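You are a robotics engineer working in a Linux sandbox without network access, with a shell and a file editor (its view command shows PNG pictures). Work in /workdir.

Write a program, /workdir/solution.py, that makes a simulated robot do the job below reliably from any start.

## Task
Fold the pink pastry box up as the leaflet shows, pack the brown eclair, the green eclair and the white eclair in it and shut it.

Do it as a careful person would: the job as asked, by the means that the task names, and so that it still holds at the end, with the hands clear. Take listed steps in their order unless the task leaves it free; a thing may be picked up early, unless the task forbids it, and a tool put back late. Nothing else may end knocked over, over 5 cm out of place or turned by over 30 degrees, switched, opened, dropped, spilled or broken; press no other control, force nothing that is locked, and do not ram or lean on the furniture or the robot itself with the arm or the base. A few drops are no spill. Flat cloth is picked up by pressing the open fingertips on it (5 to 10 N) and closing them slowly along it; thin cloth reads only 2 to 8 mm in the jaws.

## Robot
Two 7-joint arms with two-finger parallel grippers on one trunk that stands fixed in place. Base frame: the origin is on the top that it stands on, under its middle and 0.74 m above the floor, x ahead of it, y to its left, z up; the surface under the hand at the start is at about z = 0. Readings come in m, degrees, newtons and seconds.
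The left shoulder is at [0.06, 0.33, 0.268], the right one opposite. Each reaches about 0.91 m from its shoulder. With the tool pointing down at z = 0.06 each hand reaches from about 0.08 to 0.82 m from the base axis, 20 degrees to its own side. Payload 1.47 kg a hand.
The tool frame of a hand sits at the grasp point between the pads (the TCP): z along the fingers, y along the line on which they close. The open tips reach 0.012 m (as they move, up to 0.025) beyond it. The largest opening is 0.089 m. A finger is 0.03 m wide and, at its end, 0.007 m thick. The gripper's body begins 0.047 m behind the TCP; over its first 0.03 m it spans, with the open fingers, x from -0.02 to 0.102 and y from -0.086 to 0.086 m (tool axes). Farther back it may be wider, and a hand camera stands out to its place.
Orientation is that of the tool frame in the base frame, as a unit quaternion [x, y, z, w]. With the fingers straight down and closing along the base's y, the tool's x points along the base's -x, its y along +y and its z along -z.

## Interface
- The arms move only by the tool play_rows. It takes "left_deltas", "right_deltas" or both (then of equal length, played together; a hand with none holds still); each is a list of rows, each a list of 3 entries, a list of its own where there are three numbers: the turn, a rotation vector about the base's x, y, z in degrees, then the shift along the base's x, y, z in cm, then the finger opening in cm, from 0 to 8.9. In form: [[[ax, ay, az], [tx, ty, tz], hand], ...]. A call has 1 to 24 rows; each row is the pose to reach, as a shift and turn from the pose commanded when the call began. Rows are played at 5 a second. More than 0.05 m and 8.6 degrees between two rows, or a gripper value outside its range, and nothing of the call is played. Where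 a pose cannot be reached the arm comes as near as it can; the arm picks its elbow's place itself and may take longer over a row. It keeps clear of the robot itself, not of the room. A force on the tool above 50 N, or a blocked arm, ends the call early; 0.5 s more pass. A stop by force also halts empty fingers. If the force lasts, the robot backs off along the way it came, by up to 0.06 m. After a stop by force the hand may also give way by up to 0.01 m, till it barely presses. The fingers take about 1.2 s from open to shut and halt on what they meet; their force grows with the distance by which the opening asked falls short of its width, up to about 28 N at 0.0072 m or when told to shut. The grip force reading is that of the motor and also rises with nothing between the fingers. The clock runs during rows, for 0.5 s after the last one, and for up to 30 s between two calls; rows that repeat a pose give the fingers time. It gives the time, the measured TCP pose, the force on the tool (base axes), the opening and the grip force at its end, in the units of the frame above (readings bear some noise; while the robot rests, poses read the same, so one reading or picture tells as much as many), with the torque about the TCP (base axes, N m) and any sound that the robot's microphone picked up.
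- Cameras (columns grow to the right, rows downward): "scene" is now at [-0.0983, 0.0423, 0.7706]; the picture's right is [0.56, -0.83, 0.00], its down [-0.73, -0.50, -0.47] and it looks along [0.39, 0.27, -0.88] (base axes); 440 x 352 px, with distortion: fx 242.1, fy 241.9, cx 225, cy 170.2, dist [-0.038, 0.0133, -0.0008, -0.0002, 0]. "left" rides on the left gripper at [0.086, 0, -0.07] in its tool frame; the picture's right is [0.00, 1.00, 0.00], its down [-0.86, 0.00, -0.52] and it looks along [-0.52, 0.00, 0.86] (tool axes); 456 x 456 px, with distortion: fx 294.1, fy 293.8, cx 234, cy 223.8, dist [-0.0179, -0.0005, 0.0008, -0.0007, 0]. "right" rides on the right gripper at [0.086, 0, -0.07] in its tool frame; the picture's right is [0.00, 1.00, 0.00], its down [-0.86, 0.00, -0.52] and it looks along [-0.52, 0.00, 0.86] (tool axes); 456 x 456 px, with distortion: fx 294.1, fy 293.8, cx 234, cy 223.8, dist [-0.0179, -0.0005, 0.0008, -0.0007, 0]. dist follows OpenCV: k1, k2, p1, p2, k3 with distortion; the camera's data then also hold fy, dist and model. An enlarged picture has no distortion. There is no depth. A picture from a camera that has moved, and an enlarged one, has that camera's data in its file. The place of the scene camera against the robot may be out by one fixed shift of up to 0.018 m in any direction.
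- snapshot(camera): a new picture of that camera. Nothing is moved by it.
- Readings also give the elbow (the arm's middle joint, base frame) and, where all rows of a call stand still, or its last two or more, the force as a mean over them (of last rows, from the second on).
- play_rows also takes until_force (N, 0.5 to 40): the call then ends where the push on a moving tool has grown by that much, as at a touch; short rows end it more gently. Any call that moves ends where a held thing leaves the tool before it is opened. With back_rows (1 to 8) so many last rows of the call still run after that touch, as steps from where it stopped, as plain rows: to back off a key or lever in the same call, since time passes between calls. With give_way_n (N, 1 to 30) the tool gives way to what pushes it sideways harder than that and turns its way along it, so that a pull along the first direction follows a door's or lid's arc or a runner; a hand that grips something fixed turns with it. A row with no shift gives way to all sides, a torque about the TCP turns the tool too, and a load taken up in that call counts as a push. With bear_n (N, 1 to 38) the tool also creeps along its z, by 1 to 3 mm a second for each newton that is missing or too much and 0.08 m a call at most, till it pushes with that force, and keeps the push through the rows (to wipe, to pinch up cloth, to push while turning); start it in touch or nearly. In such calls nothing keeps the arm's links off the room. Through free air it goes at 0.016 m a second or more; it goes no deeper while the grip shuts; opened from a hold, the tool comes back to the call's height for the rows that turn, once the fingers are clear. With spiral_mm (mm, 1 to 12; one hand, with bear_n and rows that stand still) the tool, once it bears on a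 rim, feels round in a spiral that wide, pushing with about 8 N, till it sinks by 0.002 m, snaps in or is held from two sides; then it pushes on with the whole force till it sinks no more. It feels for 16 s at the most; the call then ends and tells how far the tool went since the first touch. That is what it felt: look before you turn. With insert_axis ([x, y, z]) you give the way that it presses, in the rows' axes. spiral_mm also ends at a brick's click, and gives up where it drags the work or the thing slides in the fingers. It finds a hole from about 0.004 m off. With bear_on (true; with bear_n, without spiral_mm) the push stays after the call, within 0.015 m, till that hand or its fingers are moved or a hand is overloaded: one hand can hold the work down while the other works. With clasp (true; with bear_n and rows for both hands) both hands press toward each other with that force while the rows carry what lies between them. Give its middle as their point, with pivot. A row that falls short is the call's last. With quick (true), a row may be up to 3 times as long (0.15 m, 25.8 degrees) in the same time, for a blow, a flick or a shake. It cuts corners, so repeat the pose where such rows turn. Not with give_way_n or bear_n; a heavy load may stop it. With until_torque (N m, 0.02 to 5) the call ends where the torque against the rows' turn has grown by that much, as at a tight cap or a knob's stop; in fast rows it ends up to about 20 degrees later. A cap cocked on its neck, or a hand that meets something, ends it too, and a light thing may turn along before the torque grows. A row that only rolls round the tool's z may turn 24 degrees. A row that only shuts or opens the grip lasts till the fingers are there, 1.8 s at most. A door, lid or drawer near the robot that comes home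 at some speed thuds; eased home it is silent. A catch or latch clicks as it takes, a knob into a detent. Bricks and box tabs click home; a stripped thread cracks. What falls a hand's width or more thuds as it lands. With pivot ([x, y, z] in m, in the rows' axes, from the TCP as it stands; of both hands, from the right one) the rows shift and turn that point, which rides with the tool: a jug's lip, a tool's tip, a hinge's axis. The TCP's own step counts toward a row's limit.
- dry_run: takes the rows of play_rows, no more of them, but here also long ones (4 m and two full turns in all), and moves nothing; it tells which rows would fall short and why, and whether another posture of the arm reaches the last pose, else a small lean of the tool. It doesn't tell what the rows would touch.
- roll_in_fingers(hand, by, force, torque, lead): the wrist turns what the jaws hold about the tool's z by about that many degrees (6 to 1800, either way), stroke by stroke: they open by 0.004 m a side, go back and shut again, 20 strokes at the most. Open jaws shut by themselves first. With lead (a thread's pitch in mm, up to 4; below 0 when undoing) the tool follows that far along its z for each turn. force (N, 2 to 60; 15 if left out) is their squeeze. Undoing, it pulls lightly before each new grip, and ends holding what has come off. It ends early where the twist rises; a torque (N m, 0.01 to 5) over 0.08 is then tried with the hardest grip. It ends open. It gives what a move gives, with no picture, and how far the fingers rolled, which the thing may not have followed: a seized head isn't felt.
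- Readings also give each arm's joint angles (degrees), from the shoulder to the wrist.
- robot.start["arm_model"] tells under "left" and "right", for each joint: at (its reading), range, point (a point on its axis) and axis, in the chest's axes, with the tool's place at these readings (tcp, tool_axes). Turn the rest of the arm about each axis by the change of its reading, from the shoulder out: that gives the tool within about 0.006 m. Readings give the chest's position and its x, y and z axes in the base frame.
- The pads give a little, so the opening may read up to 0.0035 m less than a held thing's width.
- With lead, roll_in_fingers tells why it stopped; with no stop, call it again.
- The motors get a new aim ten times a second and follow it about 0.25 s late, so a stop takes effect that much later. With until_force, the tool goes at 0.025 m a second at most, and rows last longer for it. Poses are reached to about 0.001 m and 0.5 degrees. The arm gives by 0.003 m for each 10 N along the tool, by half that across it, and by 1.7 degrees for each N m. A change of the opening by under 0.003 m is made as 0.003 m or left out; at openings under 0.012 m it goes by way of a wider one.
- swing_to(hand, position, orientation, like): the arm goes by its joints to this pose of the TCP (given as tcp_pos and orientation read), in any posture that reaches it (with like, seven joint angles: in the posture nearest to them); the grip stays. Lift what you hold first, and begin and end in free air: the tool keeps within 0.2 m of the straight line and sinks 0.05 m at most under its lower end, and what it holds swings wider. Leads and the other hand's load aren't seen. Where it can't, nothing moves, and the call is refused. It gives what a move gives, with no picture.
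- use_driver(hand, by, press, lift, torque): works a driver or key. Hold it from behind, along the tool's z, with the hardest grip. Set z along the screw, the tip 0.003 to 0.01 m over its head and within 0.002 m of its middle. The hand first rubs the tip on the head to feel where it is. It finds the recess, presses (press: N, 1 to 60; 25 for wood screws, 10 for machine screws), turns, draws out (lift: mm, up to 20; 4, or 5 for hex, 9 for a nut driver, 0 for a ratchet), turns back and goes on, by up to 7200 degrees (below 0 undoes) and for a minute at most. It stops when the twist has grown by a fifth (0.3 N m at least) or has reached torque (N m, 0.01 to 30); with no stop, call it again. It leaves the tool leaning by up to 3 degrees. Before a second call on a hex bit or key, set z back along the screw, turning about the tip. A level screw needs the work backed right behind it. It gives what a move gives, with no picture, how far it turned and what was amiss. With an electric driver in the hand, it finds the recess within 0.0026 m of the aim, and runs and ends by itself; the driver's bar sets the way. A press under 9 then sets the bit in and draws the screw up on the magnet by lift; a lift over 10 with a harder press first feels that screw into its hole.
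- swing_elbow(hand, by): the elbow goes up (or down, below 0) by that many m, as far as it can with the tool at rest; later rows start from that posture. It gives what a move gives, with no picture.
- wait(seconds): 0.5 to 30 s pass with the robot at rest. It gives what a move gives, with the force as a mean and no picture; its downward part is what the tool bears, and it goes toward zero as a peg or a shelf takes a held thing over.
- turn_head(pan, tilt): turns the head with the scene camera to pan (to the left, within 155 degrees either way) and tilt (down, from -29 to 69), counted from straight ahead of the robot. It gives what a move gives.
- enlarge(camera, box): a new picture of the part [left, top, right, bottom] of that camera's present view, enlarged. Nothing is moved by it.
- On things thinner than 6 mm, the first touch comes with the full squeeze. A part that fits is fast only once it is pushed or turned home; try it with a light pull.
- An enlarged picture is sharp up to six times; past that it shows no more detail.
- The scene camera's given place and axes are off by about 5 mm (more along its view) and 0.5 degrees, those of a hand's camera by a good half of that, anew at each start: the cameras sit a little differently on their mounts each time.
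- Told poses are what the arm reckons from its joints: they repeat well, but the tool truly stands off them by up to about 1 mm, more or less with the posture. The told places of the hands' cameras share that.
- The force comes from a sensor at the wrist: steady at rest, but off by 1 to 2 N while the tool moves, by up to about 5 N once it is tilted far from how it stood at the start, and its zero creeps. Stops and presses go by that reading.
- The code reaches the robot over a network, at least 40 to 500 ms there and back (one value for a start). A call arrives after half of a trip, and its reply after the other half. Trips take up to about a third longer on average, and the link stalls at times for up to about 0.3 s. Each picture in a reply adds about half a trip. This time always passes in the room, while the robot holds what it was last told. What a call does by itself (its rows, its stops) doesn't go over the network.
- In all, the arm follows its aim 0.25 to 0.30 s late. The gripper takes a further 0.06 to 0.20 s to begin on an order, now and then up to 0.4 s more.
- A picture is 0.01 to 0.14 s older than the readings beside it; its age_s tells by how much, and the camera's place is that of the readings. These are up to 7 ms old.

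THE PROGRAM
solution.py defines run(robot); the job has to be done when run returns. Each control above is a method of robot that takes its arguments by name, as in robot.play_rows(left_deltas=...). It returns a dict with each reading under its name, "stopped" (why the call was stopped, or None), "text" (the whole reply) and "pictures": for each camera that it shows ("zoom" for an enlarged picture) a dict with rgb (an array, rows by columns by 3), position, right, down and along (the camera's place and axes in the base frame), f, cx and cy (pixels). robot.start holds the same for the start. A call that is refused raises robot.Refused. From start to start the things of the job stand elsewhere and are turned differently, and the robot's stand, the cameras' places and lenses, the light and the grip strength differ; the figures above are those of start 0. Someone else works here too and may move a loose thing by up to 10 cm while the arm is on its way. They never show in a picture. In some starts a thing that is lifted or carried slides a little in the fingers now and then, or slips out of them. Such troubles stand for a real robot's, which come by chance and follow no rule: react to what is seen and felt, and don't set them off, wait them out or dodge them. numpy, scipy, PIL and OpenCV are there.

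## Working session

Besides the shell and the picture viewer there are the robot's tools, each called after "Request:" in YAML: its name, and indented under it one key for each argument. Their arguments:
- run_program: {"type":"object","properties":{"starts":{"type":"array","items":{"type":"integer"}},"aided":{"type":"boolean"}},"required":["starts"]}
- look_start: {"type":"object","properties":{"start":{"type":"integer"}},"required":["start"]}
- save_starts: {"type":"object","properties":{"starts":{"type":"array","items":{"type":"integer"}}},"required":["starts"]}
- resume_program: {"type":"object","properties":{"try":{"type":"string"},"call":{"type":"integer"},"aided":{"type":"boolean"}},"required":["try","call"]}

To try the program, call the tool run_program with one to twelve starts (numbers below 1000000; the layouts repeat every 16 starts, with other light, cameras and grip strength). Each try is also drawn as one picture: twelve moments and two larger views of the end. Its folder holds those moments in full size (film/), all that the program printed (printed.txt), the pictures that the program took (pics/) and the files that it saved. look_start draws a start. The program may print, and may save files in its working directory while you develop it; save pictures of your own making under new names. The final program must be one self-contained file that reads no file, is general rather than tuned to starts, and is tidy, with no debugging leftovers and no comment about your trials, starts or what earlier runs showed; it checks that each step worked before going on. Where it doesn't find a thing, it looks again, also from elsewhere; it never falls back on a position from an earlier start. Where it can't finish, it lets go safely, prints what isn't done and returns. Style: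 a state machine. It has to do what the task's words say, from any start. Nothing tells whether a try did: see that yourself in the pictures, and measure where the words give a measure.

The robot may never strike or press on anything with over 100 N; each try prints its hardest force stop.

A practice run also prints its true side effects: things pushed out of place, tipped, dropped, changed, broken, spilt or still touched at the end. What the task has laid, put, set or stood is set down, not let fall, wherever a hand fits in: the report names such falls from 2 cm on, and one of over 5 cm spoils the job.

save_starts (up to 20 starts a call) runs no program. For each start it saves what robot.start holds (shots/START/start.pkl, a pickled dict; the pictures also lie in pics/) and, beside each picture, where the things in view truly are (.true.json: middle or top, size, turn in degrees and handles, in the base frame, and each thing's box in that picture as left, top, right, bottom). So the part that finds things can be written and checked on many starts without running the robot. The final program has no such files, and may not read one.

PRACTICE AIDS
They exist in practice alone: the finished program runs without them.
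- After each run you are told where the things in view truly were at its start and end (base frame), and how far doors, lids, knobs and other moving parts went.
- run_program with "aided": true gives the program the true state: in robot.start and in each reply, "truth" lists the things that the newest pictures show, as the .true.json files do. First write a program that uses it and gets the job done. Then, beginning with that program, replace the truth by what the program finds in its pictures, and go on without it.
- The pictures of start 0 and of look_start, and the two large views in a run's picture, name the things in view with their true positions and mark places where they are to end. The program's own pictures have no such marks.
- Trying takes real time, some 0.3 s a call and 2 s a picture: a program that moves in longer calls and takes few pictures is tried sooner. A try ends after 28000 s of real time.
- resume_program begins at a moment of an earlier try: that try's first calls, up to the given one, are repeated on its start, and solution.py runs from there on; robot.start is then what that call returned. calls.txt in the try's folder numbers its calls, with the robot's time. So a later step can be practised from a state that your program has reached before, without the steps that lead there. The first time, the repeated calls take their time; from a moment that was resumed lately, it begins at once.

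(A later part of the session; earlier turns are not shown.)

```bash
cd /workdir && cat src/f_fold.py
```

```text
# ---------------------------------------------------------------- holding and folding

ABOVE_WALLS = 0.075
EDGE_PUSH = 19


def standing_on(spots, tool, gap, normal=Z):
    """The TCP that puts the foremost part of the fingertips on a spot of a surface."""
    corners = np.array([(x * FINGER_HALF_WIDTH, y * (gap / 2 + FINGER_THICKNESS), tip_reach(gap))
                        for x in (-1, 1) for y in (-1, 1)]) @ tool.T
    return np.asarray(spots) - corners[corners @ normal < (corners @ normal).min() + 1e-4].mean(0)


def track(box, points, tools, gaps):
    """Rows for Rig.play from poses in the box frame."""
    count = len(points)
    tools, gaps = np.broadcast_to(tools, (count, 3, 3)), np.broadcast_to(gaps, count)
    return list(zip(box.to_base(points), box.axes @ tools, gaps))


class Crease:
    """A panel's crease in the box frame, with the panel itself unfolded."""

    def __init__(self, name, angles):
        panel = PANELS[name]
        axes, shift = panel_frames(angles)[panel.parent]
        self.pivot = axes @ panel.pivot + shift
        self.outward, self.axis, self.up = axes @ panel.outward, axes @ panel.axis, axes @ Z

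    def at(self, radius, degrees, behind=CARD / 2):
        """A point on the outer face of the panel folded that far."""
        c, s = np.cos(np.radians(degrees)), np.sin(np.radians(degrees))
        return self.pivot + self.outward * (radius * c + behind * s) + self.up * (radius * s - behind * c)


def touch_down(rig, hand, point):
    """Lowers the hand to where it should touch; tells how much higher it did."""
    if rig.through(hand, point + 0.005 * Z, until_force=8):
        raise Trouble("a hand met something on its way down")
    if not rig.through(hand, point - 0.005 * Z, step=0.001, until_force=2):
        return 0
    return rig.aim[hand][0][2] - point[2]


def bear(rig, hand, push):
    """Pushes with a force and keeps pushing; gives how far the arm is strained by it."""
    strain = rig.give(hand) @ push
    rig.shift(hand, 0 * Z, rows=int(length(push) / 2.5), bear_n=float(push @ unit(strain)), bear_on=True,
              insert_axis=unit(strain).tolist())
    return strain


class Pressing:
    """Holds the box down with shut fingers on one of the spots, upright or leaning away from the work.

    The box can swivel under fingers that don't bear with their whole width; `swivel` is the cost of that.
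    """

    def __init__(self, spots, away, force, leans=(20, 35), swivel=0.6):
        self.spots, self.away, self.force, self.leans, self.swivel = spots, away, force, leans, swivel

    def ways(self, angles):
        leans = [(0, 0)] + [(lean, self.away + t) for lean in self.leans for t in (-60, 0, 60)]
        raised = {name: frame for name, frame in panel_frames(angles).items() if frame[0][2, 2] < 0.95}
        fingers, ways = grid((-0.008, 0.008), [0], np.arange(-0.07, 0.02, 0.005)), []
        for spot, (lean, toward), yaw in itertools.product(self.spots, leans, range(0, 360, 45)):
            tool = pointing_down(toward + yaw, lean, toward)
            point = standing_on([*spot, CARD], tool, 0)
            cost = lean / 100 + self.swivel * (abs(tool[2, 0]) > 0.1)
            ways.append(Way([point + tool[:, 2] * ABOVE_WALLS / tool[2, 2], point], tool, 0.0, cost, point))
        room = card_gap(raised, np.array([way.footing + fingers @ way.tool.T for way in ways]), 0.01)
        return list(itertools.compress(ways, room > 0.003))

    def hold(self, rig, box, hand, way):
        touch_down(rig, hand, box.to_base(way.points[-1]))
        self.strain = bear(rig, hand, -self.force * (Z + 0.15 * heading(box.yaw + self.away)))

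    def let_go(self, rig, box, hand, way):
        eased = rig.aim[hand][0] - self.strain
        rig.through(hand, [eased, eased + 0.015 * Z], rows=2)
        rig.aim[hand] = rig.pose(hand)
        rig.through(hand, box.to_base(way.points[0]))


class Squaring:
    """Presses both back ears down with open fingers, which draws the sides upright."""

    # finger gap and height of the tips, in mm
    STAGES = np.array([(88, 80), (88, 70), (88, 61), (75, 55), (62, 50), (54, 46), (54, 44), (54, 44)]) / 1000

    def ways(self, angles):
        ways = []
        for yaw, lean in itertools.product((90, 270), (0, 10, 20)):
            tool = pointing_down(yaw, lean, 90)
            path = np.array([[0, 0.07, z] - tool[:, 2] * tip_reach(gap) for gap, z in self.STAGES])
            ways.append(Way(path[[0, -1]], tool, self.STAGES[0, 0], lean / 50, path=path))
        return ways

    def hold(self, rig, box, hand, way):
        rig.play({hand: track(box, way.path, way.tool, self.STAGES[:, 0])})

    def let_go(self, rig, box, hand, way):
        rig.through(hand, box.to_base(way.points[0]), step=0.008)


class Raising:
    """Lifts a flat panel by friction on its cut edge, then folds it past upright so that it stays."""

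    def __init__(self, name, over, alongs):
        self.name, self.over, self.alongs = name, over, alongs
        self.crease = Crease(name, {})
        self.reach = PANELS[name].depth
        self.radius = self.reach - 0.006

    def ways(self, angles):
        crease, ways = self.crease, []
        out = bearing(crease.outward)
        for along, yaw, lean in itertools.product(self.alongs, (0, 180), (0, -20, 20)):
            tool = pointing_down(out + yaw, lean, out + 90)
            offset = standing_on(crease.outward * FINGER_HALF_WIDTH, tool, 0) + crease.axis * along
            start = crease.at(self.reach + 0.01, 0)
            end = crease.at(self.reach + 0.01, self.over * 0.47)
            spots = [start + ABOVE_WALLS * Z, start, crease.at(self.radius, 45), crease.at(self.radius, 90),
                     crease.at(self.radius, self.over), end + 0.025 * Z]
            ways.append(Way(spots + offset, tool, 0.0, abs(lean) / 60, crease.at(-0.02, 0) + crease.axis * along,
                            offset=offset, thrust=crease.outward))
        return ways

    def feel_edge(self, rig, box, hand, way):
        """Touches the table and the edge; gives the map from card points to TCP points."""
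        error = Z * (touch_down(rig, hand, box.to_base(way.points[1])) - 0.0002)
        edge, outward = box.to_base(self.crease.at(self.reach, 0) + way.offset) + error, box.axes @ self.crease.outward
        rig.through(hand, box.to_base(way.points[1]) + error + 0.0007 * Z)
        for _ in range(3):
            touched = rig.through(hand, edge - 0.006 * outward + 0.0006 * Z, box.axes @ way.tool,
                                  step=0.001, until_force=2.5)
            early = (rig.aim[hand][0] - edge) @ outward
            if early < 0.0025:
                break
        error = error + outward * early * touched
        return lambda points: box.to_base(np.add(points, way.offset)) + error

    def squeezed_arc(self, rig, box, hand, crease, reach, angles=(0, 0, 0, 5, 12, 21, 30, 39, 48)):
        """The edge's way through the angles, with the push that makes it follow."""
        give = box.axes.T @ rig.give(hand) @ box.axes
        return np.array([crease.at(reach, a) + give @ (EDGE_PUSH * (crease.at(0, a) - crease.at(1, a)) - Z * (a == 0))
                         for a in angles])

    def do(self, rig, box, hand, way):
        """A first stroke leaves the edge off the table, so that the second can take it well above the fingertip."""
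        place, at = self.feel_edge(rig, box, hand, way), self.crease.at
        arc = functools.partial(self.squeezed_arc, rig, box, hand, self.crease, self.reach)
        rig.through(hand, place([*arc(), *(at(self.reach + 0.007, a) for a in (44, 32, 20, 6))]))
        over = [at(self.radius - 0.002 * (a < 70 or a > 125), a) for a in np.linspace(57, self.over, 12)]
        rig.through(hand, place([*(arc((18, 24, 32, 40, 48)) - 0.009 * Z), *over, over[-1]]))
        back = [at(self.radius, a) for a in np.linspace(self.over, self.over * 0.47, 6)[1:]]
        rig.through(hand, [*place([*back, at(self.reach + 0.01, self.over * 0.47)]), box.to_base(way.points[-1])])


class RaisingFront(Raising):
    """The front wall hangs behind two more creases: its edge is first bent off the table."""

    def __init__(self):
        super().__init__("front wall", 103, (0,))
        self.reach, self.radius = 0.108, 0.089

    def do(self, rig, box, hand, way):
        place = self.feel_edge(rig, box, hand, way)
        top = Crease("wall top", {})
        top.pivot = top.pivot - 0.0035 * Y
        under = [top.at(0.045, 56), top.at(0.045, 56), top.at(0.07, 45), top.at(0.062, 2), top.at(0.062, 2)]
        rig.through(hand, place([*self.squeezed_arc(rig, box, hand, top, 0.0525), *under]))
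        lift = [self.crease.at(0.102, a) - 0.012 * Z for a in np.linspace(8, 80, 12)]
        curl = [Y * y + Z * z for y, z in ((-0.055, 0.09), (-0.04, 0.087), (-0.028, 0.078), (-0.024, 0.067))]
        rig.through(hand, place(lift + curl + curl[-1:]), step=0.008)
        rig.through(hand, place(curl[::-1] + [Y * -0.115 + Z * 0.085, Y * -0.115 + Z * 0.12]))


def lid_frame(back, lid=0):
    return panel_frames({"back wall": back, "lid": lid})["lid"]


class Lifting:
    """Takes the lid by a wing and swings it off the table with the back wall."""

    name = "back wall"
    GAP = 0.024

    def ways(self, angles):
        ways = []
        for word, yaw, lean in itertools.product(HANDS, (90, 270), (22, 35, 48)):
            wing = Crease(word + " lid wing", {})
            tool = turn(wing.axis, 8) @ pointing_down(yaw, lean, 90)
            point = wing.at(0.026, 97, 0) + 0.01 * Y - tool[:, 2] * tip_reach(0)
            poses = [(axes @ point + shift, axes @ tool) for axes, shift in map(lid_frame, np.linspace(0, 60, 16))]
            keys = [(point + 0.05 * Z, tool), *poses[::3], (poses[-1][0] + 0.02 * Z, poses[-1][1])]
            ways.append(Way(*zip(*keys), self.GAP, poses=poses))
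        return ways

    def do(self, rig, box, hand, way):
        rig.through(hand, box.to_base(way.points[1]))
        rig.grip(hand, 0)
        rig.play({hand: track(box, *zip(*way.poses), 0.0)})
        rig.grip(hand, self.GAP)
        rig.through(hand, box.to_base(way.points[-1]))


def on_panel(name, angles, radius, tool):
    """The TCP that puts shut fingertips on the middle line of a panel's outer face."""
    axes, shift = panel_frames(angles)[name]
    return standing_on(axes @ (PANELS[name].pivot + radius * Y - CARD / 2 * Z) + shift, tool, 0, -axes[:, 2])


class Pushing:
    """Gets under the end of the lid and pushes the back wall upright."""

    name = "back wall"
    # angles of the back wall and the lid, and where on the lid the finger bears
    STAGES = [(50, 3, 0.115), (68, 5, 0.114), (85, 8, 0.112), (90, 18, 0.11)]

    def tools(self):
        return [pointing_down(*choice) for choice in itertools.product(range(0, 360, 90), (20, 35, 48), (55, 90, 125))]

    def paths(self, angles):
        under = min(angles["back wall"] + 0.7 * angles["lid"] - 6, 36)
        stages = [(under, 0, 0.145), (under, 0, 0.118), (under / 2 + 25, 0, 0.116)] + self.STAGES
        for tool in self.tools():
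            path = np.array([on_panel("lid", {"back wall": back, "lid": lid}, radius, tool)
                             for back, lid, radius in stages])
            wedge = under + np.degrees(np.arctan2(-tool[1, 2], -tool[2, 2]))
            if wedge > 42 and path[1, 2] > standing_on(0.002 * Z, tool, 0)[2]:
                yield tool, path

    def ways(self, angles):
        return [Way([path[0] - 0.06 * tool[:, 2], *path[::2], path[3] - 0.05 * tool[:, 2]],
                    tool, 0.0, abs(tool[0, 2]), path=path)
                for tool, path in self.paths(angles)]

    def do(self, rig, box, hand, way):
        rig.through(hand, box.to_base([*way.path, *way.path[:2:-1], way.points[-1]]), step=0.012)


class Shutting(Pushing):
    """Pushes the lid over, then spans its crease: one finger presses, the other backs the box."""

    name = "lid"
    STAGES = Pushing.STAGES + [(90, 32, 0.102), (90, 45, 0.094), (90, 57, 0.084)]
    GAP = 0.085

    def tools(self):
        return [pointing_down(yaw, 33, 90) for yaw in (0, 180)]

    def astride(self, tool, lid):
        across = np.cross(X, tool[:, 2]) * self.GAP / 2
        ahead = 2 * across[1] - CARD
        height = (CARD / 2 + ahead * np.cos(np.radians(lid))) / np.sin(np.radians(lid))
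        crease = Crease("lid", {"back wall": 90})
        return crease.pivot - ahead * Y + height * Z + across - tool[:, 2] * tip_reach(self.GAP)

    def ways(self, angles):
        return [Way([path[0] - 0.06 * tool[:, 2], *path[::2], *(self.astride(tool, lid) for lid in (64, 92, 55))],
                    tool, 0.0, path=path) for tool, path in self.paths(angles)]


class Tucking(Pressing):
    """Holds the front wall down while the lid comes over, then bends the flap in behind it."""

    # angles of the lid and the flap, and where on the flap the finger bears
    BEND = [(64, 30, 0.034), (64, 45, 0.034), (64, 60, 0.033), (64, 74, 0.031), (64, 88, 0.029), (64, 102, 0.027),
            (64, 116, 0.026)]
    LEAD = [(lid, 118, 0.026) for lid in (66, 68, 70, 72, 74, 75)]

    GAP = 0.017

    def __init__(self):
        super().__init__([(0, -0.066, 0.046)], 90, 12)

    def hold(self, rig, box, hand, way):
        rig.through(hand, box.to_base(way.points[-1] + 0.006 * Z))
        rig.through(hand, box.to_base(way.points[-1] - 0.008 * Z), step=0.002, until_force=4)
        self.strain = bear(rig, hand, -self.force * Z)

    def let_go(self, rig, box, hand, way):
        """Comes off the wall and out from under the flap."""
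        free = way.points[-1] + 0.007 * Z
        out = free - 0.04 * Y + 0.02 * Z
        rig.through(hand, [rig.aim[hand][0] - self.strain, *box.to_base([free, out])], rows=2)
        rig.through(hand, box.to_base(out * [1, 1, 0] + (way.path[0] + 0.01) * Z), gap=0.0)

    def on_flap(self, tool, lid, flap, wanted):
        """As near to the flap's edge as the front wall lets the finger come."""
        for radius in np.arange(wanted, 0.016, -0.001):
            point = on_panel("lid flap", {"back wall": 90, "lid": lid, "lid flap": flap}, radius, tool)
            if point[2] > standing_on(0.057 * Z, tool, 0)[2]:
                return point
        return None

    def ways(self, angles):
        ways = []
        for yaw, lean, toward in itertools.product((0, 180), (54,), (-90, -100, -80)):
            tool = pointing_down(yaw, lean, toward)
            point = self.spots[0] - tool[:, 2] * tip_reach(self.GAP)
            path = [self.on_flap(tool, *stage) for stage in self.BEND + self.LEAD]
            if path[-1] is not None:
                ways.append(Way([point - 0.07 * tool[:, 2], point], tool, self.GAP, abs(toward + 90) / 30,
                                path=np.array(path)))
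        return ways


class Sweeping:
    """Swings an ear of a raised side inward with an upright finger."""

    def __init__(self, name, over, dwell=0):
        self.name, self.over, self.dwell = name, over, dwell

    def path(self, angles, tool, degrees):
        panel = PANELS[self.name]
        side, inward = Crease(panel.parent, {}), -PANELS[panel.parent].outward
        points = []
        for a, height in zip(np.radians(degrees), np.interp(degrees, (60, 130), (0.028, 0.012))):
            hinge = side.at(height, angles[panel.parent], 0) * X + panel.pivot * Y + 0.012 * Z
            ahead = inward * np.cos(a) - panel.outward * np.sin(a)
            girth = np.abs(ahead @ tool[:, :2]) @ [FINGER_HALF_WIDTH, 0.008] + CARD / 2
            points.append(hinge + 0.036 * (panel.outward * np.cos(a) + inward * np.sin(a)) - ahead * girth)
        return np.array(points) - tool[:, 2] * tip_reach(0)

    def ways(self, angles):
        ways = []
        for yaw in range(0, 360, 30):
            tool = pointing_down(yaw)
            path = self.path(angles, tool, [angles[self.name] - 30, 50, self.over, 65])
            lift = (ABOVE_WALLS - 0.005) * Z
            ways.append(Way([path[0] + lift, *path, path[-1] + lift], tool, 0.0, angles=dict(angles)))
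        return ways

    def do(self, rig, box, hand, way):
        sweep = [*np.linspace(way.angles[self.name] - 30, self.over, 12), *[self.over] * self.dwell,
                 *np.linspace(self.over, 65, 5)]
        rig.through(hand, box.to_base([*self.path(way.angles, way.tool, sweep), way.points[-1]]), step=0.025)


class Rolling:
    """Rolls the inner wall over the ears, then takes the double wall between the fingers."""

    name = "inner wall"
    # y and height of the outer pad's tip and the finger gap, in mm, and how far the hand leans out
    ROLL = [(-145, 120, 0, 0), (-145, 80, 0, 0), (-120, 84, 0, 0), (-87, 96, 0, 0), (-67, 96, 0, 0), (-49, 92, 0, 0),
            (-42, 85, 0, 0), (-41, 74, 0, 0), (-40, 60, 0, 0), (-82, 60, 45, 0), (-75, 48, 37, 0)]
    PINCH = [(-72, 36, 29, 0), (-71, 28, 22, 0), (-71, 22, 16, 0), (-70, 22, 8, 0), (-70, 22, 8, 0)]

    def stages(self, angles):
        """A wall that was rolled before and has sprung back is first pushed upright by the outer finger."""
        if angles["wall top"] + angles["inner wall"] < 65:
            return self.ROLL + self.PINCH
        _, y, z = Crease("front wall", {}).at(0.038, max(angles["front wall"] - 10, 15)) * 1000
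        return [(-145, 85, 72, 36), (-135, z, 72, 36), (y, z, 72, 36), (-92, 32, 72, 36), (-72, 38, 72, 36),
                (-72, 38, 42, 24), *self.PINCH]

    def ways(self, angles):
        y, z, gaps, leans = (between(np.array(self.stages(angles)), (6, 6, 6, 5)) / (1000, 1000, 1000, 1)).T
        leans = np.array([turn(X, lean) for lean in leans])
        path = np.stack([0 * y, y, z], 1) + apply(leans, np.outer(gaps / 2, Y) + np.outer(tip_reach(gaps), Z))
        keys = np.linspace(0, len(y) - 1, 7).astype(int)
        return [Way(points[keys], tools[keys], gaps[0], rows=(points, tools, gaps))
                for yaw, x in ((0, 0.035), (180, -0.035))
                for points, tools in [(path + x * X, leans @ pointing_down(yaw))]]

    def do(self, rig, box, hand, way):
        rig.play({hand: track(box, *way.rows)})

    def let_go(self, rig, box, hand, way):
        rig.grip(hand, 0.03)
        rig.shift(hand, 0.06 * Z)


class Seating:
    """Presses on top of the double wall, harder each time, till both tabs have clicked into the floor."""

    def ways(self, angles):
        ways = []
        for x, lean, off, yaw in itertools.product((-0.064, 0.064), (25, 38), (0, 25), range(0, 360, 90)):
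            toward = off if x > 0 else 180 - off
            tool = pointing_down(toward + yaw, lean, toward)
            point = standing_on([x, -0.064, 0.055], tool, 0)
            ways.append(Way([point + 0.03 * Z, point], tool, 0.0, (lean + off) / 100))
        return ways

    def do(self, rig, box, hand, way):
        for force, aside in ((37, 0), (46, 0), (46, -0.003), (46, 0.003)):
            if rig.clicks < 2:
                point = box.to_base(way.points[-1] + aside * Y)
                rig.through(hand, point + 0.008 * Z)
                rig.through(hand, [point - rig.give(hand) @ Z * force] * 2, step=0.003)
                rig.through(hand, point + 0.008 * Z)
        rig.through(hand, box.to_base(way.points[0]))
```

```bash
cd /workdir && cat src/g_stage.py src/h_eyes.py
```

```text
# ---------------------------------------------------------------- the steps of the leaflet

FRONT = ("front wall", "wall top", "inner wall")
LID = ("lid", "lid flap", "left lid wing", "right lid wing")


def card_points(angles):
    return np.vstack([np.vstack([PANELS[name].outline, rim_points(PANELS[name].outline, 0.05)[0]]) @ axes.T + shift
                      for name, (axes, shift) in panel_frames(angles).items()])


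def card_room(world, points):
    """Clearance of stacks of card points from the things, and from the stand, whose feet clear flat card."""
    things = np.minimum(world.leaflet_distance(points), world.tray_distance(points))
    stand = np.min([pillar_distance(points, hand) for hand in HANDS]
                   + [length(points - centre) - radius for centre, radius in zip(POST[:6], POST_RADIUS)], 0)
    return (np.minimum(things, world.wall_distance(points)).min(-1),
            np.where(points[..., 2] > 0.012, stand, 1).min(-1))


class Step:
    """A part of the job. `result` holds the angles that it gives to panels; the `witnesses` must be seen after it."""

    result, witnesses, locks = {}, (), False


class Folding(Step):
    """A fold by one hand while the other holds the box. It has worked once its panel is at `enough` degrees."""

    def __init__(self, work, holder, enough, result, sweep=(), worked=()):
        self.name, self.work, self.holder = work.name, work, holder
        self.enough, self.result, self.sweep, self.worked = enough, result, sweep, worked
        self.title, self.witnesses, self.angles = "folding the " + work.name, [work.name], None

    def is_done(self, world):
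        return world.angles[self.name] >= self.enough

    def prepare(self, angles):
        """Works out the ways, and the points that the card will newly pass through."""
        if angles != self.angles:
            self.angles, self.ways = dict(angles), {}
            now = card_points(angles)
            later = np.array([card_points({**angles, **state}) for state in (self.result, *self.sweep)])
            self.swept = np.vstack([now[:1], later[length(later - now) > 0.003]])

    def best(self, rig, world, box, angles):
        """The cost and the choices of the best team with the box at that place."""
        def options(hand, part, most, worked=()):
            if part not in self.ways:
                self.ways[part] = part.ways(angles)
            return choices(world, box, angles, hand, rig.joints(hand), self.ways[part], most, worked)

        self.prepare(angles)
        best = (np.inf, None)
        for hand in HANDS if min(card_room(world, box.to_base(self.swept))) > 0 else ():
            workers = options(hand, self.work, 40, self.worked)
            if workers and workers[0].cost < best[0]:
                best = min(best, self.helped(workers, functools.partial(options, OTHER[hand])), key=cost_of)
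        return best

    def helped(self, workers, options):
        return best_team(workers, options(self.holder, 200))

    def run(self, rig, world, team):
        worker, holder = team
        self.holder.hold(rig, world.box, holder.hand, holder.way)
        self.work.do(rig, world.box, worker.hand, worker.way)
        self.holder.let_go(rig, world.box, holder.hand, holder.way)


class Locking(Folding):
    """Rolls the front wall over the ears and clicks its tabs into the floor."""

    locks = True

    def __init__(self):
        walls = ("front wall", "left side", "right side")
        upright = dict.fromkeys(walls + ("left front ear", "right front ear"), 89.5)
        result = {**upright, "wall top": 81, "inner wall": 99}
        super().__init__(Rolling(), Squaring(), 80, result, worked=FRONT)
        self.seating, self.witnesses, self.signs = Seating(), walls, 0

    def is_done(self, world):
        """The walls must stay upright; each of the two clicks that was not heard calls for another go."""
        return self.signs >= 3 and min(world.angles[name] for name in self.witnesses) > self.enough

    def helped(self, workers, options):
        """The helper first squares the sides and must then be able to seat the wall."""
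        holders, seaters, best = options(self.holder, 200), options(self.seating, 200, FRONT), (np.inf, None)
        for worker in workers:
            cost, team = best_team([worker], holders)
            best = min(best, (0.7 * (cost + self.seater(worker, seaters)[0]), team), key=cost_of)
        return best

    @staticmethod
    def seater(worker, seaters):
        return best_team([Choice(worker.hand, worker.way, worker.joints[-1:], 0)], seaters)

    def run(self, rig, world, team):
        worker, hand, rig.clicks = team[0], team[1].hand, 0
        super().run(rig, world, team)
        world.angles.update(self.result)
        rig.grip(hand, 0)
        for _ in range(3):
            ways = self.ways[self.seating]
            seaters = choices(world, world.box, world.angles, hand, rig.joints(hand), ways, 200, FRONT)
            pair = self.seater(worker, seaters)[1]
            if pair and rig.clicks < 2:
                world.shunned[hand].append(pair[1].joints[0])
                with contextlib.suppress(Refusal):
                    travel(rig, world, {hand: pair[1].joints[0]})
                    self.seating.do(rig, world.box, hand, pair[1].way)
        self.work.let_go(rig, world.box, worker.hand, worker.way)
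        self.signs += 1 + rig.clicks


class Closing(Folding):
    """One hand brings the lid over while the other tucks its flap in."""

    def __init__(self):
        result = {"back wall": 88, "lid": 93, "lid flap": 86}
        super().__init__(Shutting(), Tucking(), 172, result, [{"back wall": 70}], LID)

    def is_done(self, world):
        return world.angles["back wall"] + world.angles["lid"] >= self.enough

    def run(self, rig, world, team):
        box, shutting, tucking = world.box, self.work, self.holder
        (pusher, push), (tucker, tuck) = ((choice.hand, choice.way) for choice in team)
        astride = functools.partial(shutting.astride, push.tool)
        tucking.hold(rig, box, tucker, tuck)
        rig.through(pusher, box.to_base(push.path), step=0.012)
        spanning = np.linspace(push.path[-1], astride(57), 9)
        rig.play({pusher: track(box, spanning, push.tool, np.linspace(0, shutting.GAP, 9))})
        tucking.let_go(rig, box, tucker, tuck)
        rig.through(pusher, box.to_base(astride(64)), step=0.004)
        bend, lead = np.split(tuck.path, [len(tucking.BEND)])
        rig.through(tucker, box.to_base(bend), step=0.006)
        rig.play({pusher: track(box, [astride(stage[0]) for stage in tucking.LEAD], push.tool, shutting.GAP),
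                  tucker: track(box, lead, tuck.tool, 0)}, until_force=15)
        rig.through(tucker, box.to_base([lead[-1] - 0.02 * Y, tuck.points[0]]))
        rig.through(pusher, box.to_base(astride(93)), step=0.003, until_force=15)
        rig.through(pusher, box.to_base(np.array([astride(88), push.points[-1]]) + 0.003 * Y), step=0.005)


def folding_steps():
    """The steps in their order; those in one group may go in any order."""
    sides, back_ears, front_ears, lid_parts = [], [], [], []
    on_inner_wall = Pressing([(0, -0.15)], -90, 24, swivel=2.5)
    on_lid = Pressing([(0, 0.2)], 90, 24, swivel=2.5)
    for word, s in SIDES:
        side, back_ear, front_ear, wing = (f"{word} {part}" for part in ("side", "back ear", "front ear", "lid wing"))
        holder = Pressing([(-0.03 * s, y) for y in (-0.04, 0, 0.045)], 90 + 90 * s, 34)
        sides.append(Folding(Raising(side, 141, (-0.045, 0, 0.045)), holder, 55, {side: 69}, [{side: 25}]))
        back_ears.append(Folding(Sweeping(back_ear, 170, dwell=3), on_inner_wall, 78, {back_ear: 86}))
        front_ears.append(Folding(Sweeping(front_ear, 140), on_lid, 60, {front_ear: 72}))
        holder = Pressing([(-0.025 * s, y) for y in (0.17, 0.22)], 90 + 90 * s, 34)
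        lid_parts.append(Folding(Raising(wing, 166, (-0.0145 * s,)), holder, 72, {wing: 86}, [{wing: 25}]))
    holder = Pressing([(x, 0.045) for x in (-0.03, 0, 0.03)], 90, 34)
    front = Folding(RaisingFront(), holder, 35, {"front wall": 52, "inner wall": 22}, [{"front wall": 15}], FRONT)
    holder = Pressing([(0, 0.14), (0, 0.16)], -90, 34)
    lid_parts.append(Folding(Raising("lid flap", 100, (0,)), holder, 30, {"lid flap": 48}))
    holder = Pressing([(-0.02, -0.03), (0.02, -0.03)], -90, 20, swivel=0)
    lifting = Folding(Lifting(), holder, 10, {"back wall": 16}, [{"back wall": 40}], LID)
    holder = Pressing([(0, -0.03)], -90, 20, swivel=0)
    pushing = Folding(Pushing(), holder, 27, {"back wall": 38}, [{"back wall": 70}], LID)
    return [sides, back_ears, front_ears, [front], [Locking()], lid_parts, [lifting], [pushing]]


class Eyes:
    """Takes pictures and keeps the world up to date with them."""

    CAMERA = np.array([0.086, 0, -0.07])     # a hand's camera and the middle of its free view, in tool axes
    SIGHT = unit([-0.42, 0, 0.9])
    NEARBY = grid(np.arange(-0.14, 0.15, 0.02), np.arange(-0.14, 0.15, 0.02), np.arange(-48, 49, 8))

    def __init__(self, rig, world):
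        self.rig, self.world = rig, world
        self.offsets = np.zeros((len(CAMERAS), 9))
        self.known = np.diag(MOUNT_ERROR ** -2)

    def view(self, camera, box=None):
        robot = self.rig.robot
        reply = robot.enlarge(camera=camera, box=box) if box else robot.snapshot(camera=camera)
        picture = reply["pictures"]["zoom" if box else camera]
        return View(camera, picture, [self.rig.spheres(hand) for hand in HANDS], self.offsets[CAMERAS.index(camera)])

    def head_view(self, pan):
        self.rig.call("turn_head", pan=pan, tilt=69)
        self.scene = self.view("scene")
        return self.scene

    def face(self, point):
        """Turns the head to a point unless that is well inside its view."""
        if np.abs(self.scene.project(point) - self.scene.centre).max() > 0.4 * self.scene.focal[0]:
            self.head_view(float(np.clip(bearing(point - POST[-1]), -150, 150)))

    def close_view(self, points):
        """The part of the head's view that holds the points, enlarged."""
        pixels = self.scene.project(points)
        corners = np.clip([pixels.min(0) - 18, pixels.max(0) + 18], 0, self.scene.pink.shape[::-1])
        return self.view("scene", corners.astype(int).ravel().tolist() if np.ptp(corners, axis=0).min() > 30 else None)

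    def hand_view(self, target, distance, hands=HANDS, yaws=None):
        """Brings a hand's camera over a point, each time from another side; None if no hand can look there."""
        ways, yaws = [], RANDOM.uniform(0, 360, 6) if yaws is None else yaws
        for yaw, lean, more in itertools.product(yaws, (20, 0), (0, 0.06)):
            tool = pointing_down(yaw, lean, yaw + 180)
            point = -tool @ (self.CAMERA + self.SIGHT * (distance + more))
            ways.append(Way([point], tool, 0.089, more * 8 - lean / 40))
        team = lone_team(self.rig, self.world, Place(*target[:2], 0), {}, ways, hands)[1]
        if team:
            with contextlib.suppress(Refusal):
                take_places(self.rig, self.world, team)
                return self.view(team[0].hand)
        return None

    def survey(self):
        """Finds the table, the leaflet and the blank; gives the views."""
        world = self.world
        views = [self.head_view(pan) for pan in (-130, -65, 65, 130, 0)]
        world.table, clearness = find_table(views)
        views += [self.view(hand) for hand in HANDS]
        world.leaflet, likeness = find_leaflet(views, table_poses(world, 0.02, range(0, 360, 8)))
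        if abs(wrap(world.leaflet.yaw - world.table.yaw)) > 90:
            world.table = world.table.moved(0, 0, 180)
        first = find_box(views, world, table_poses(world, 0.025, range(0, 360, 8)))[0]
        turned = find_box(views, world, table_poses(world, 0.025, first.yaw + np.arange(60, 300, 8)))[0]
        world.box = max(first, turned, key=lambda place: self.fit_blank(views, place))
        if clearness < 1 or likeness < 0.1 or self.fit_blank(views, world.box) < 0.6:
            raise Trouble("the table, the leaflet or the blank is not to be seen")
        return views

    def fit_blank(self, views, place):
        """Fits the flat blank, and the cameras' offsets with it; tells how well its outline agrees."""
        self.offsets[:] = 0
        fit = Fit(views, np.append(place.pose, np.zeros(len(PANELS))), np.append((0.02, 0.02, 5), [0.01] * len(PANELS)),
                  self.offsets, np.diag(MOUNT_ERROR ** -2), (0.02, 0.012, 0.008, 0.005, 0.003, 0.003))
        self.known = np.linalg.inv(fit.errors[len(fit.state):, len(fit.state):])
        self.calibration = self.offsets.copy()
        self.world.box = Place(*fit.state[:3])
        return fit.agreement

    def calibrate(self):
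        """Looks at the blank from two sides with each hand, which shows how the cameras sit."""
        world, views = self.world, []
        middle = world.box.to_base(0.03 * Y)
        for hand in HANDS:
            views.append(self.hand_view(middle, 0.36, [hand], range(0, 360, 30)))
            yaw = bearing(self.rig.pose(hand)[1][:, 0])
            views.append(self.hand_view(middle, 0.25, [hand], yaw + np.arange(100, 261, 20)))
            views.append(self.close_view(world.box.to_base(card_points({}))))
        if self.fit_blank([view for view in views if view], world.box) < 0.7:
            raise Trouble("the views of the blank do not agree")

    def leaflet(self):
        """Finds the leaflet anew; tells how far it is from where it was thought to be."""
        world, old = self.world, self.world.leaflet
        self.face(old.origin)
        views, box = [self.close_view(old.to_base(CORNERS * 0.28 + 0.1 * Z))], Shape(world.box_state())
        near, far = (find_leaflet(views, old.pose + shifts, box) for shifts in (np.zeros((1, 3)), self.NEARBY))
        if far[1] < 0.06:
            raise Trouble("the leaflet is not where it should be")
        world.leaflet = (far if far[1] > 1.25 * near[1] else near)[0]
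        return length(world.leaflet.origin - old.origin)

    def fit(self, views, state, spread):
        fits = []
        for reaches in ((0.012, 0.008, 0.005, 0.003, 0.003), (0.004, 0.003, 0.003)):
            self.offsets[:] = self.calibration
            fits.append(Fit(views, state, np.append((0.01, 0.01, 3), spread), self.offsets, self.known, reaches))
        return max(fits, key=lambda fit: fit.score)

    def measure(self, views, guesses, unsure):
        """The best fit: searches the table around if need be, and tries all angles for doubtful panels."""
        world = self.world
        loose = [name for name in PANELS if set(lineage(name)) & set(unsure)]
        raised = [name for name, (axes, _) in panel_frames(world.angles).items() if axes[2, 2] < 0.998]
        spread = [12 if name in unsure else 0.7 if name in world.locked else 3 if name in loose + raised else 0.01
                  for name in PANELS]
        best = max((self.fit(views, state, spread) for state in guesses), key=lambda fit: fit.score)
        if best.agreement < 0.7:
            place = find_box(views, world, world.box.pose + self.NEARBY)[0]
            best = max(best, *(self.fit(views, np.append(place.pose, state[3:]), spread) for state in guesses),
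                       key=lambda fit: fit.found.sum() * fit.agreement)
        for name in loose * 2:
            family = np.array([name in lineage(other) for other in PANELS])
            if best.found[family].sum() < 0.7 * best.expected[family].sum() + (6 if name in unsure else -4):
                trials, cuts = np.tile(best.state, (41, 1)), family[RIM_PANEL] & RIM_IS_CUT
                trials[1:, 3 + list(PANELS).index(name)] = np.linspace(-24 if "ear" in name else 0, 132, 40)
                found, expected = np.stack([edge_counts(views, trial, 0.004, cuts) for trial in trials], 1)
                k = edge_score(found, expected).argmax()
                if found[k].sum() > found[0].sum() + (3 if name in unsure else 8):
                    best = max(best, self.fit(views, trials[k], spread), key=lambda fit: fit.score)
        self.offsets[:] = self.calibration
        return best

    def box_views(self):
        world = self.world
        self.face(world.box.origin)
        return [self.view(hand) for hand in HANDS] + [self.close_view(world.box.to_base(card_points(world.angles)))]

    def box(self, expected=(), wanted=()):
        """Measures the box's place and folds anew. `expected` holds the angles that a step should have changed.

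        A hand looks from other sides till the place and the angles of the `wanted` panels are certain.
        """
        world, guesses = self.world, [self.world.box_state()]
        if expected:
            world.angles.update(expected)
            guesses.insert(0, world.box_state())
        views = self.box_views()
        for distance in (0.24, 0.34, 0.28, None):
            fit = self.measure(views, guesses, expected)
            if fit.is_plausible():
                world.box = Place(*fit.state[:3])
                if fit.is_certain(wanted) or not distance:
                    world.angles.update(zip(PANELS, fit.state[3:]))
                    return
            view = distance and self.hand_view(world.box.to_base(0.05 * Y), distance)
            if view:
                views += [view, self.close_view(world.box.to_base(CORNERS * 0.25))]
        raise Trouble("the box is not to be made out")

    def confirm_box(self):
        """A last look before the hands go down; as they may hide much, it counts only if it is clear."""
        world, floor = self.world, PANELS["floor"].outline
        fit = self.measure(self.box_views(), [world.box_state()], ())
        off = length(Place(*fit.state[:3]).to_base(floor) - world.box.to_base(floor)).max()
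        if fit.is_plausible() and (fit.is_certain() or off > 0.008):
            world.box = Place(*fit.state[:3])
        if fit.expected.sum() > 30 and (off > 0.008 or fit.agreement < 0.5):
            raise Refusal("the box is not where it was")

    def eclairs(self, view):
        """Notes the eclairs in a view, and their tray; gives their colours."""
        world = self.world
        places = pastry_places([view], world, 0.004) if view else []
        found = {icing_colour(view, place): place for place in reversed(places)}
        found.pop(None, None)
        world.eclairs.update(found)
        unpacked = [place.origin for place in found.values() if length(place.origin - world.box.origin) > 0.07]
        if unpacked:
            tray, clearness = find_tray(view, world, unpacked[0])
            world.tray = tray if clearness > 0.11 else world.tray
        return list(found)
```

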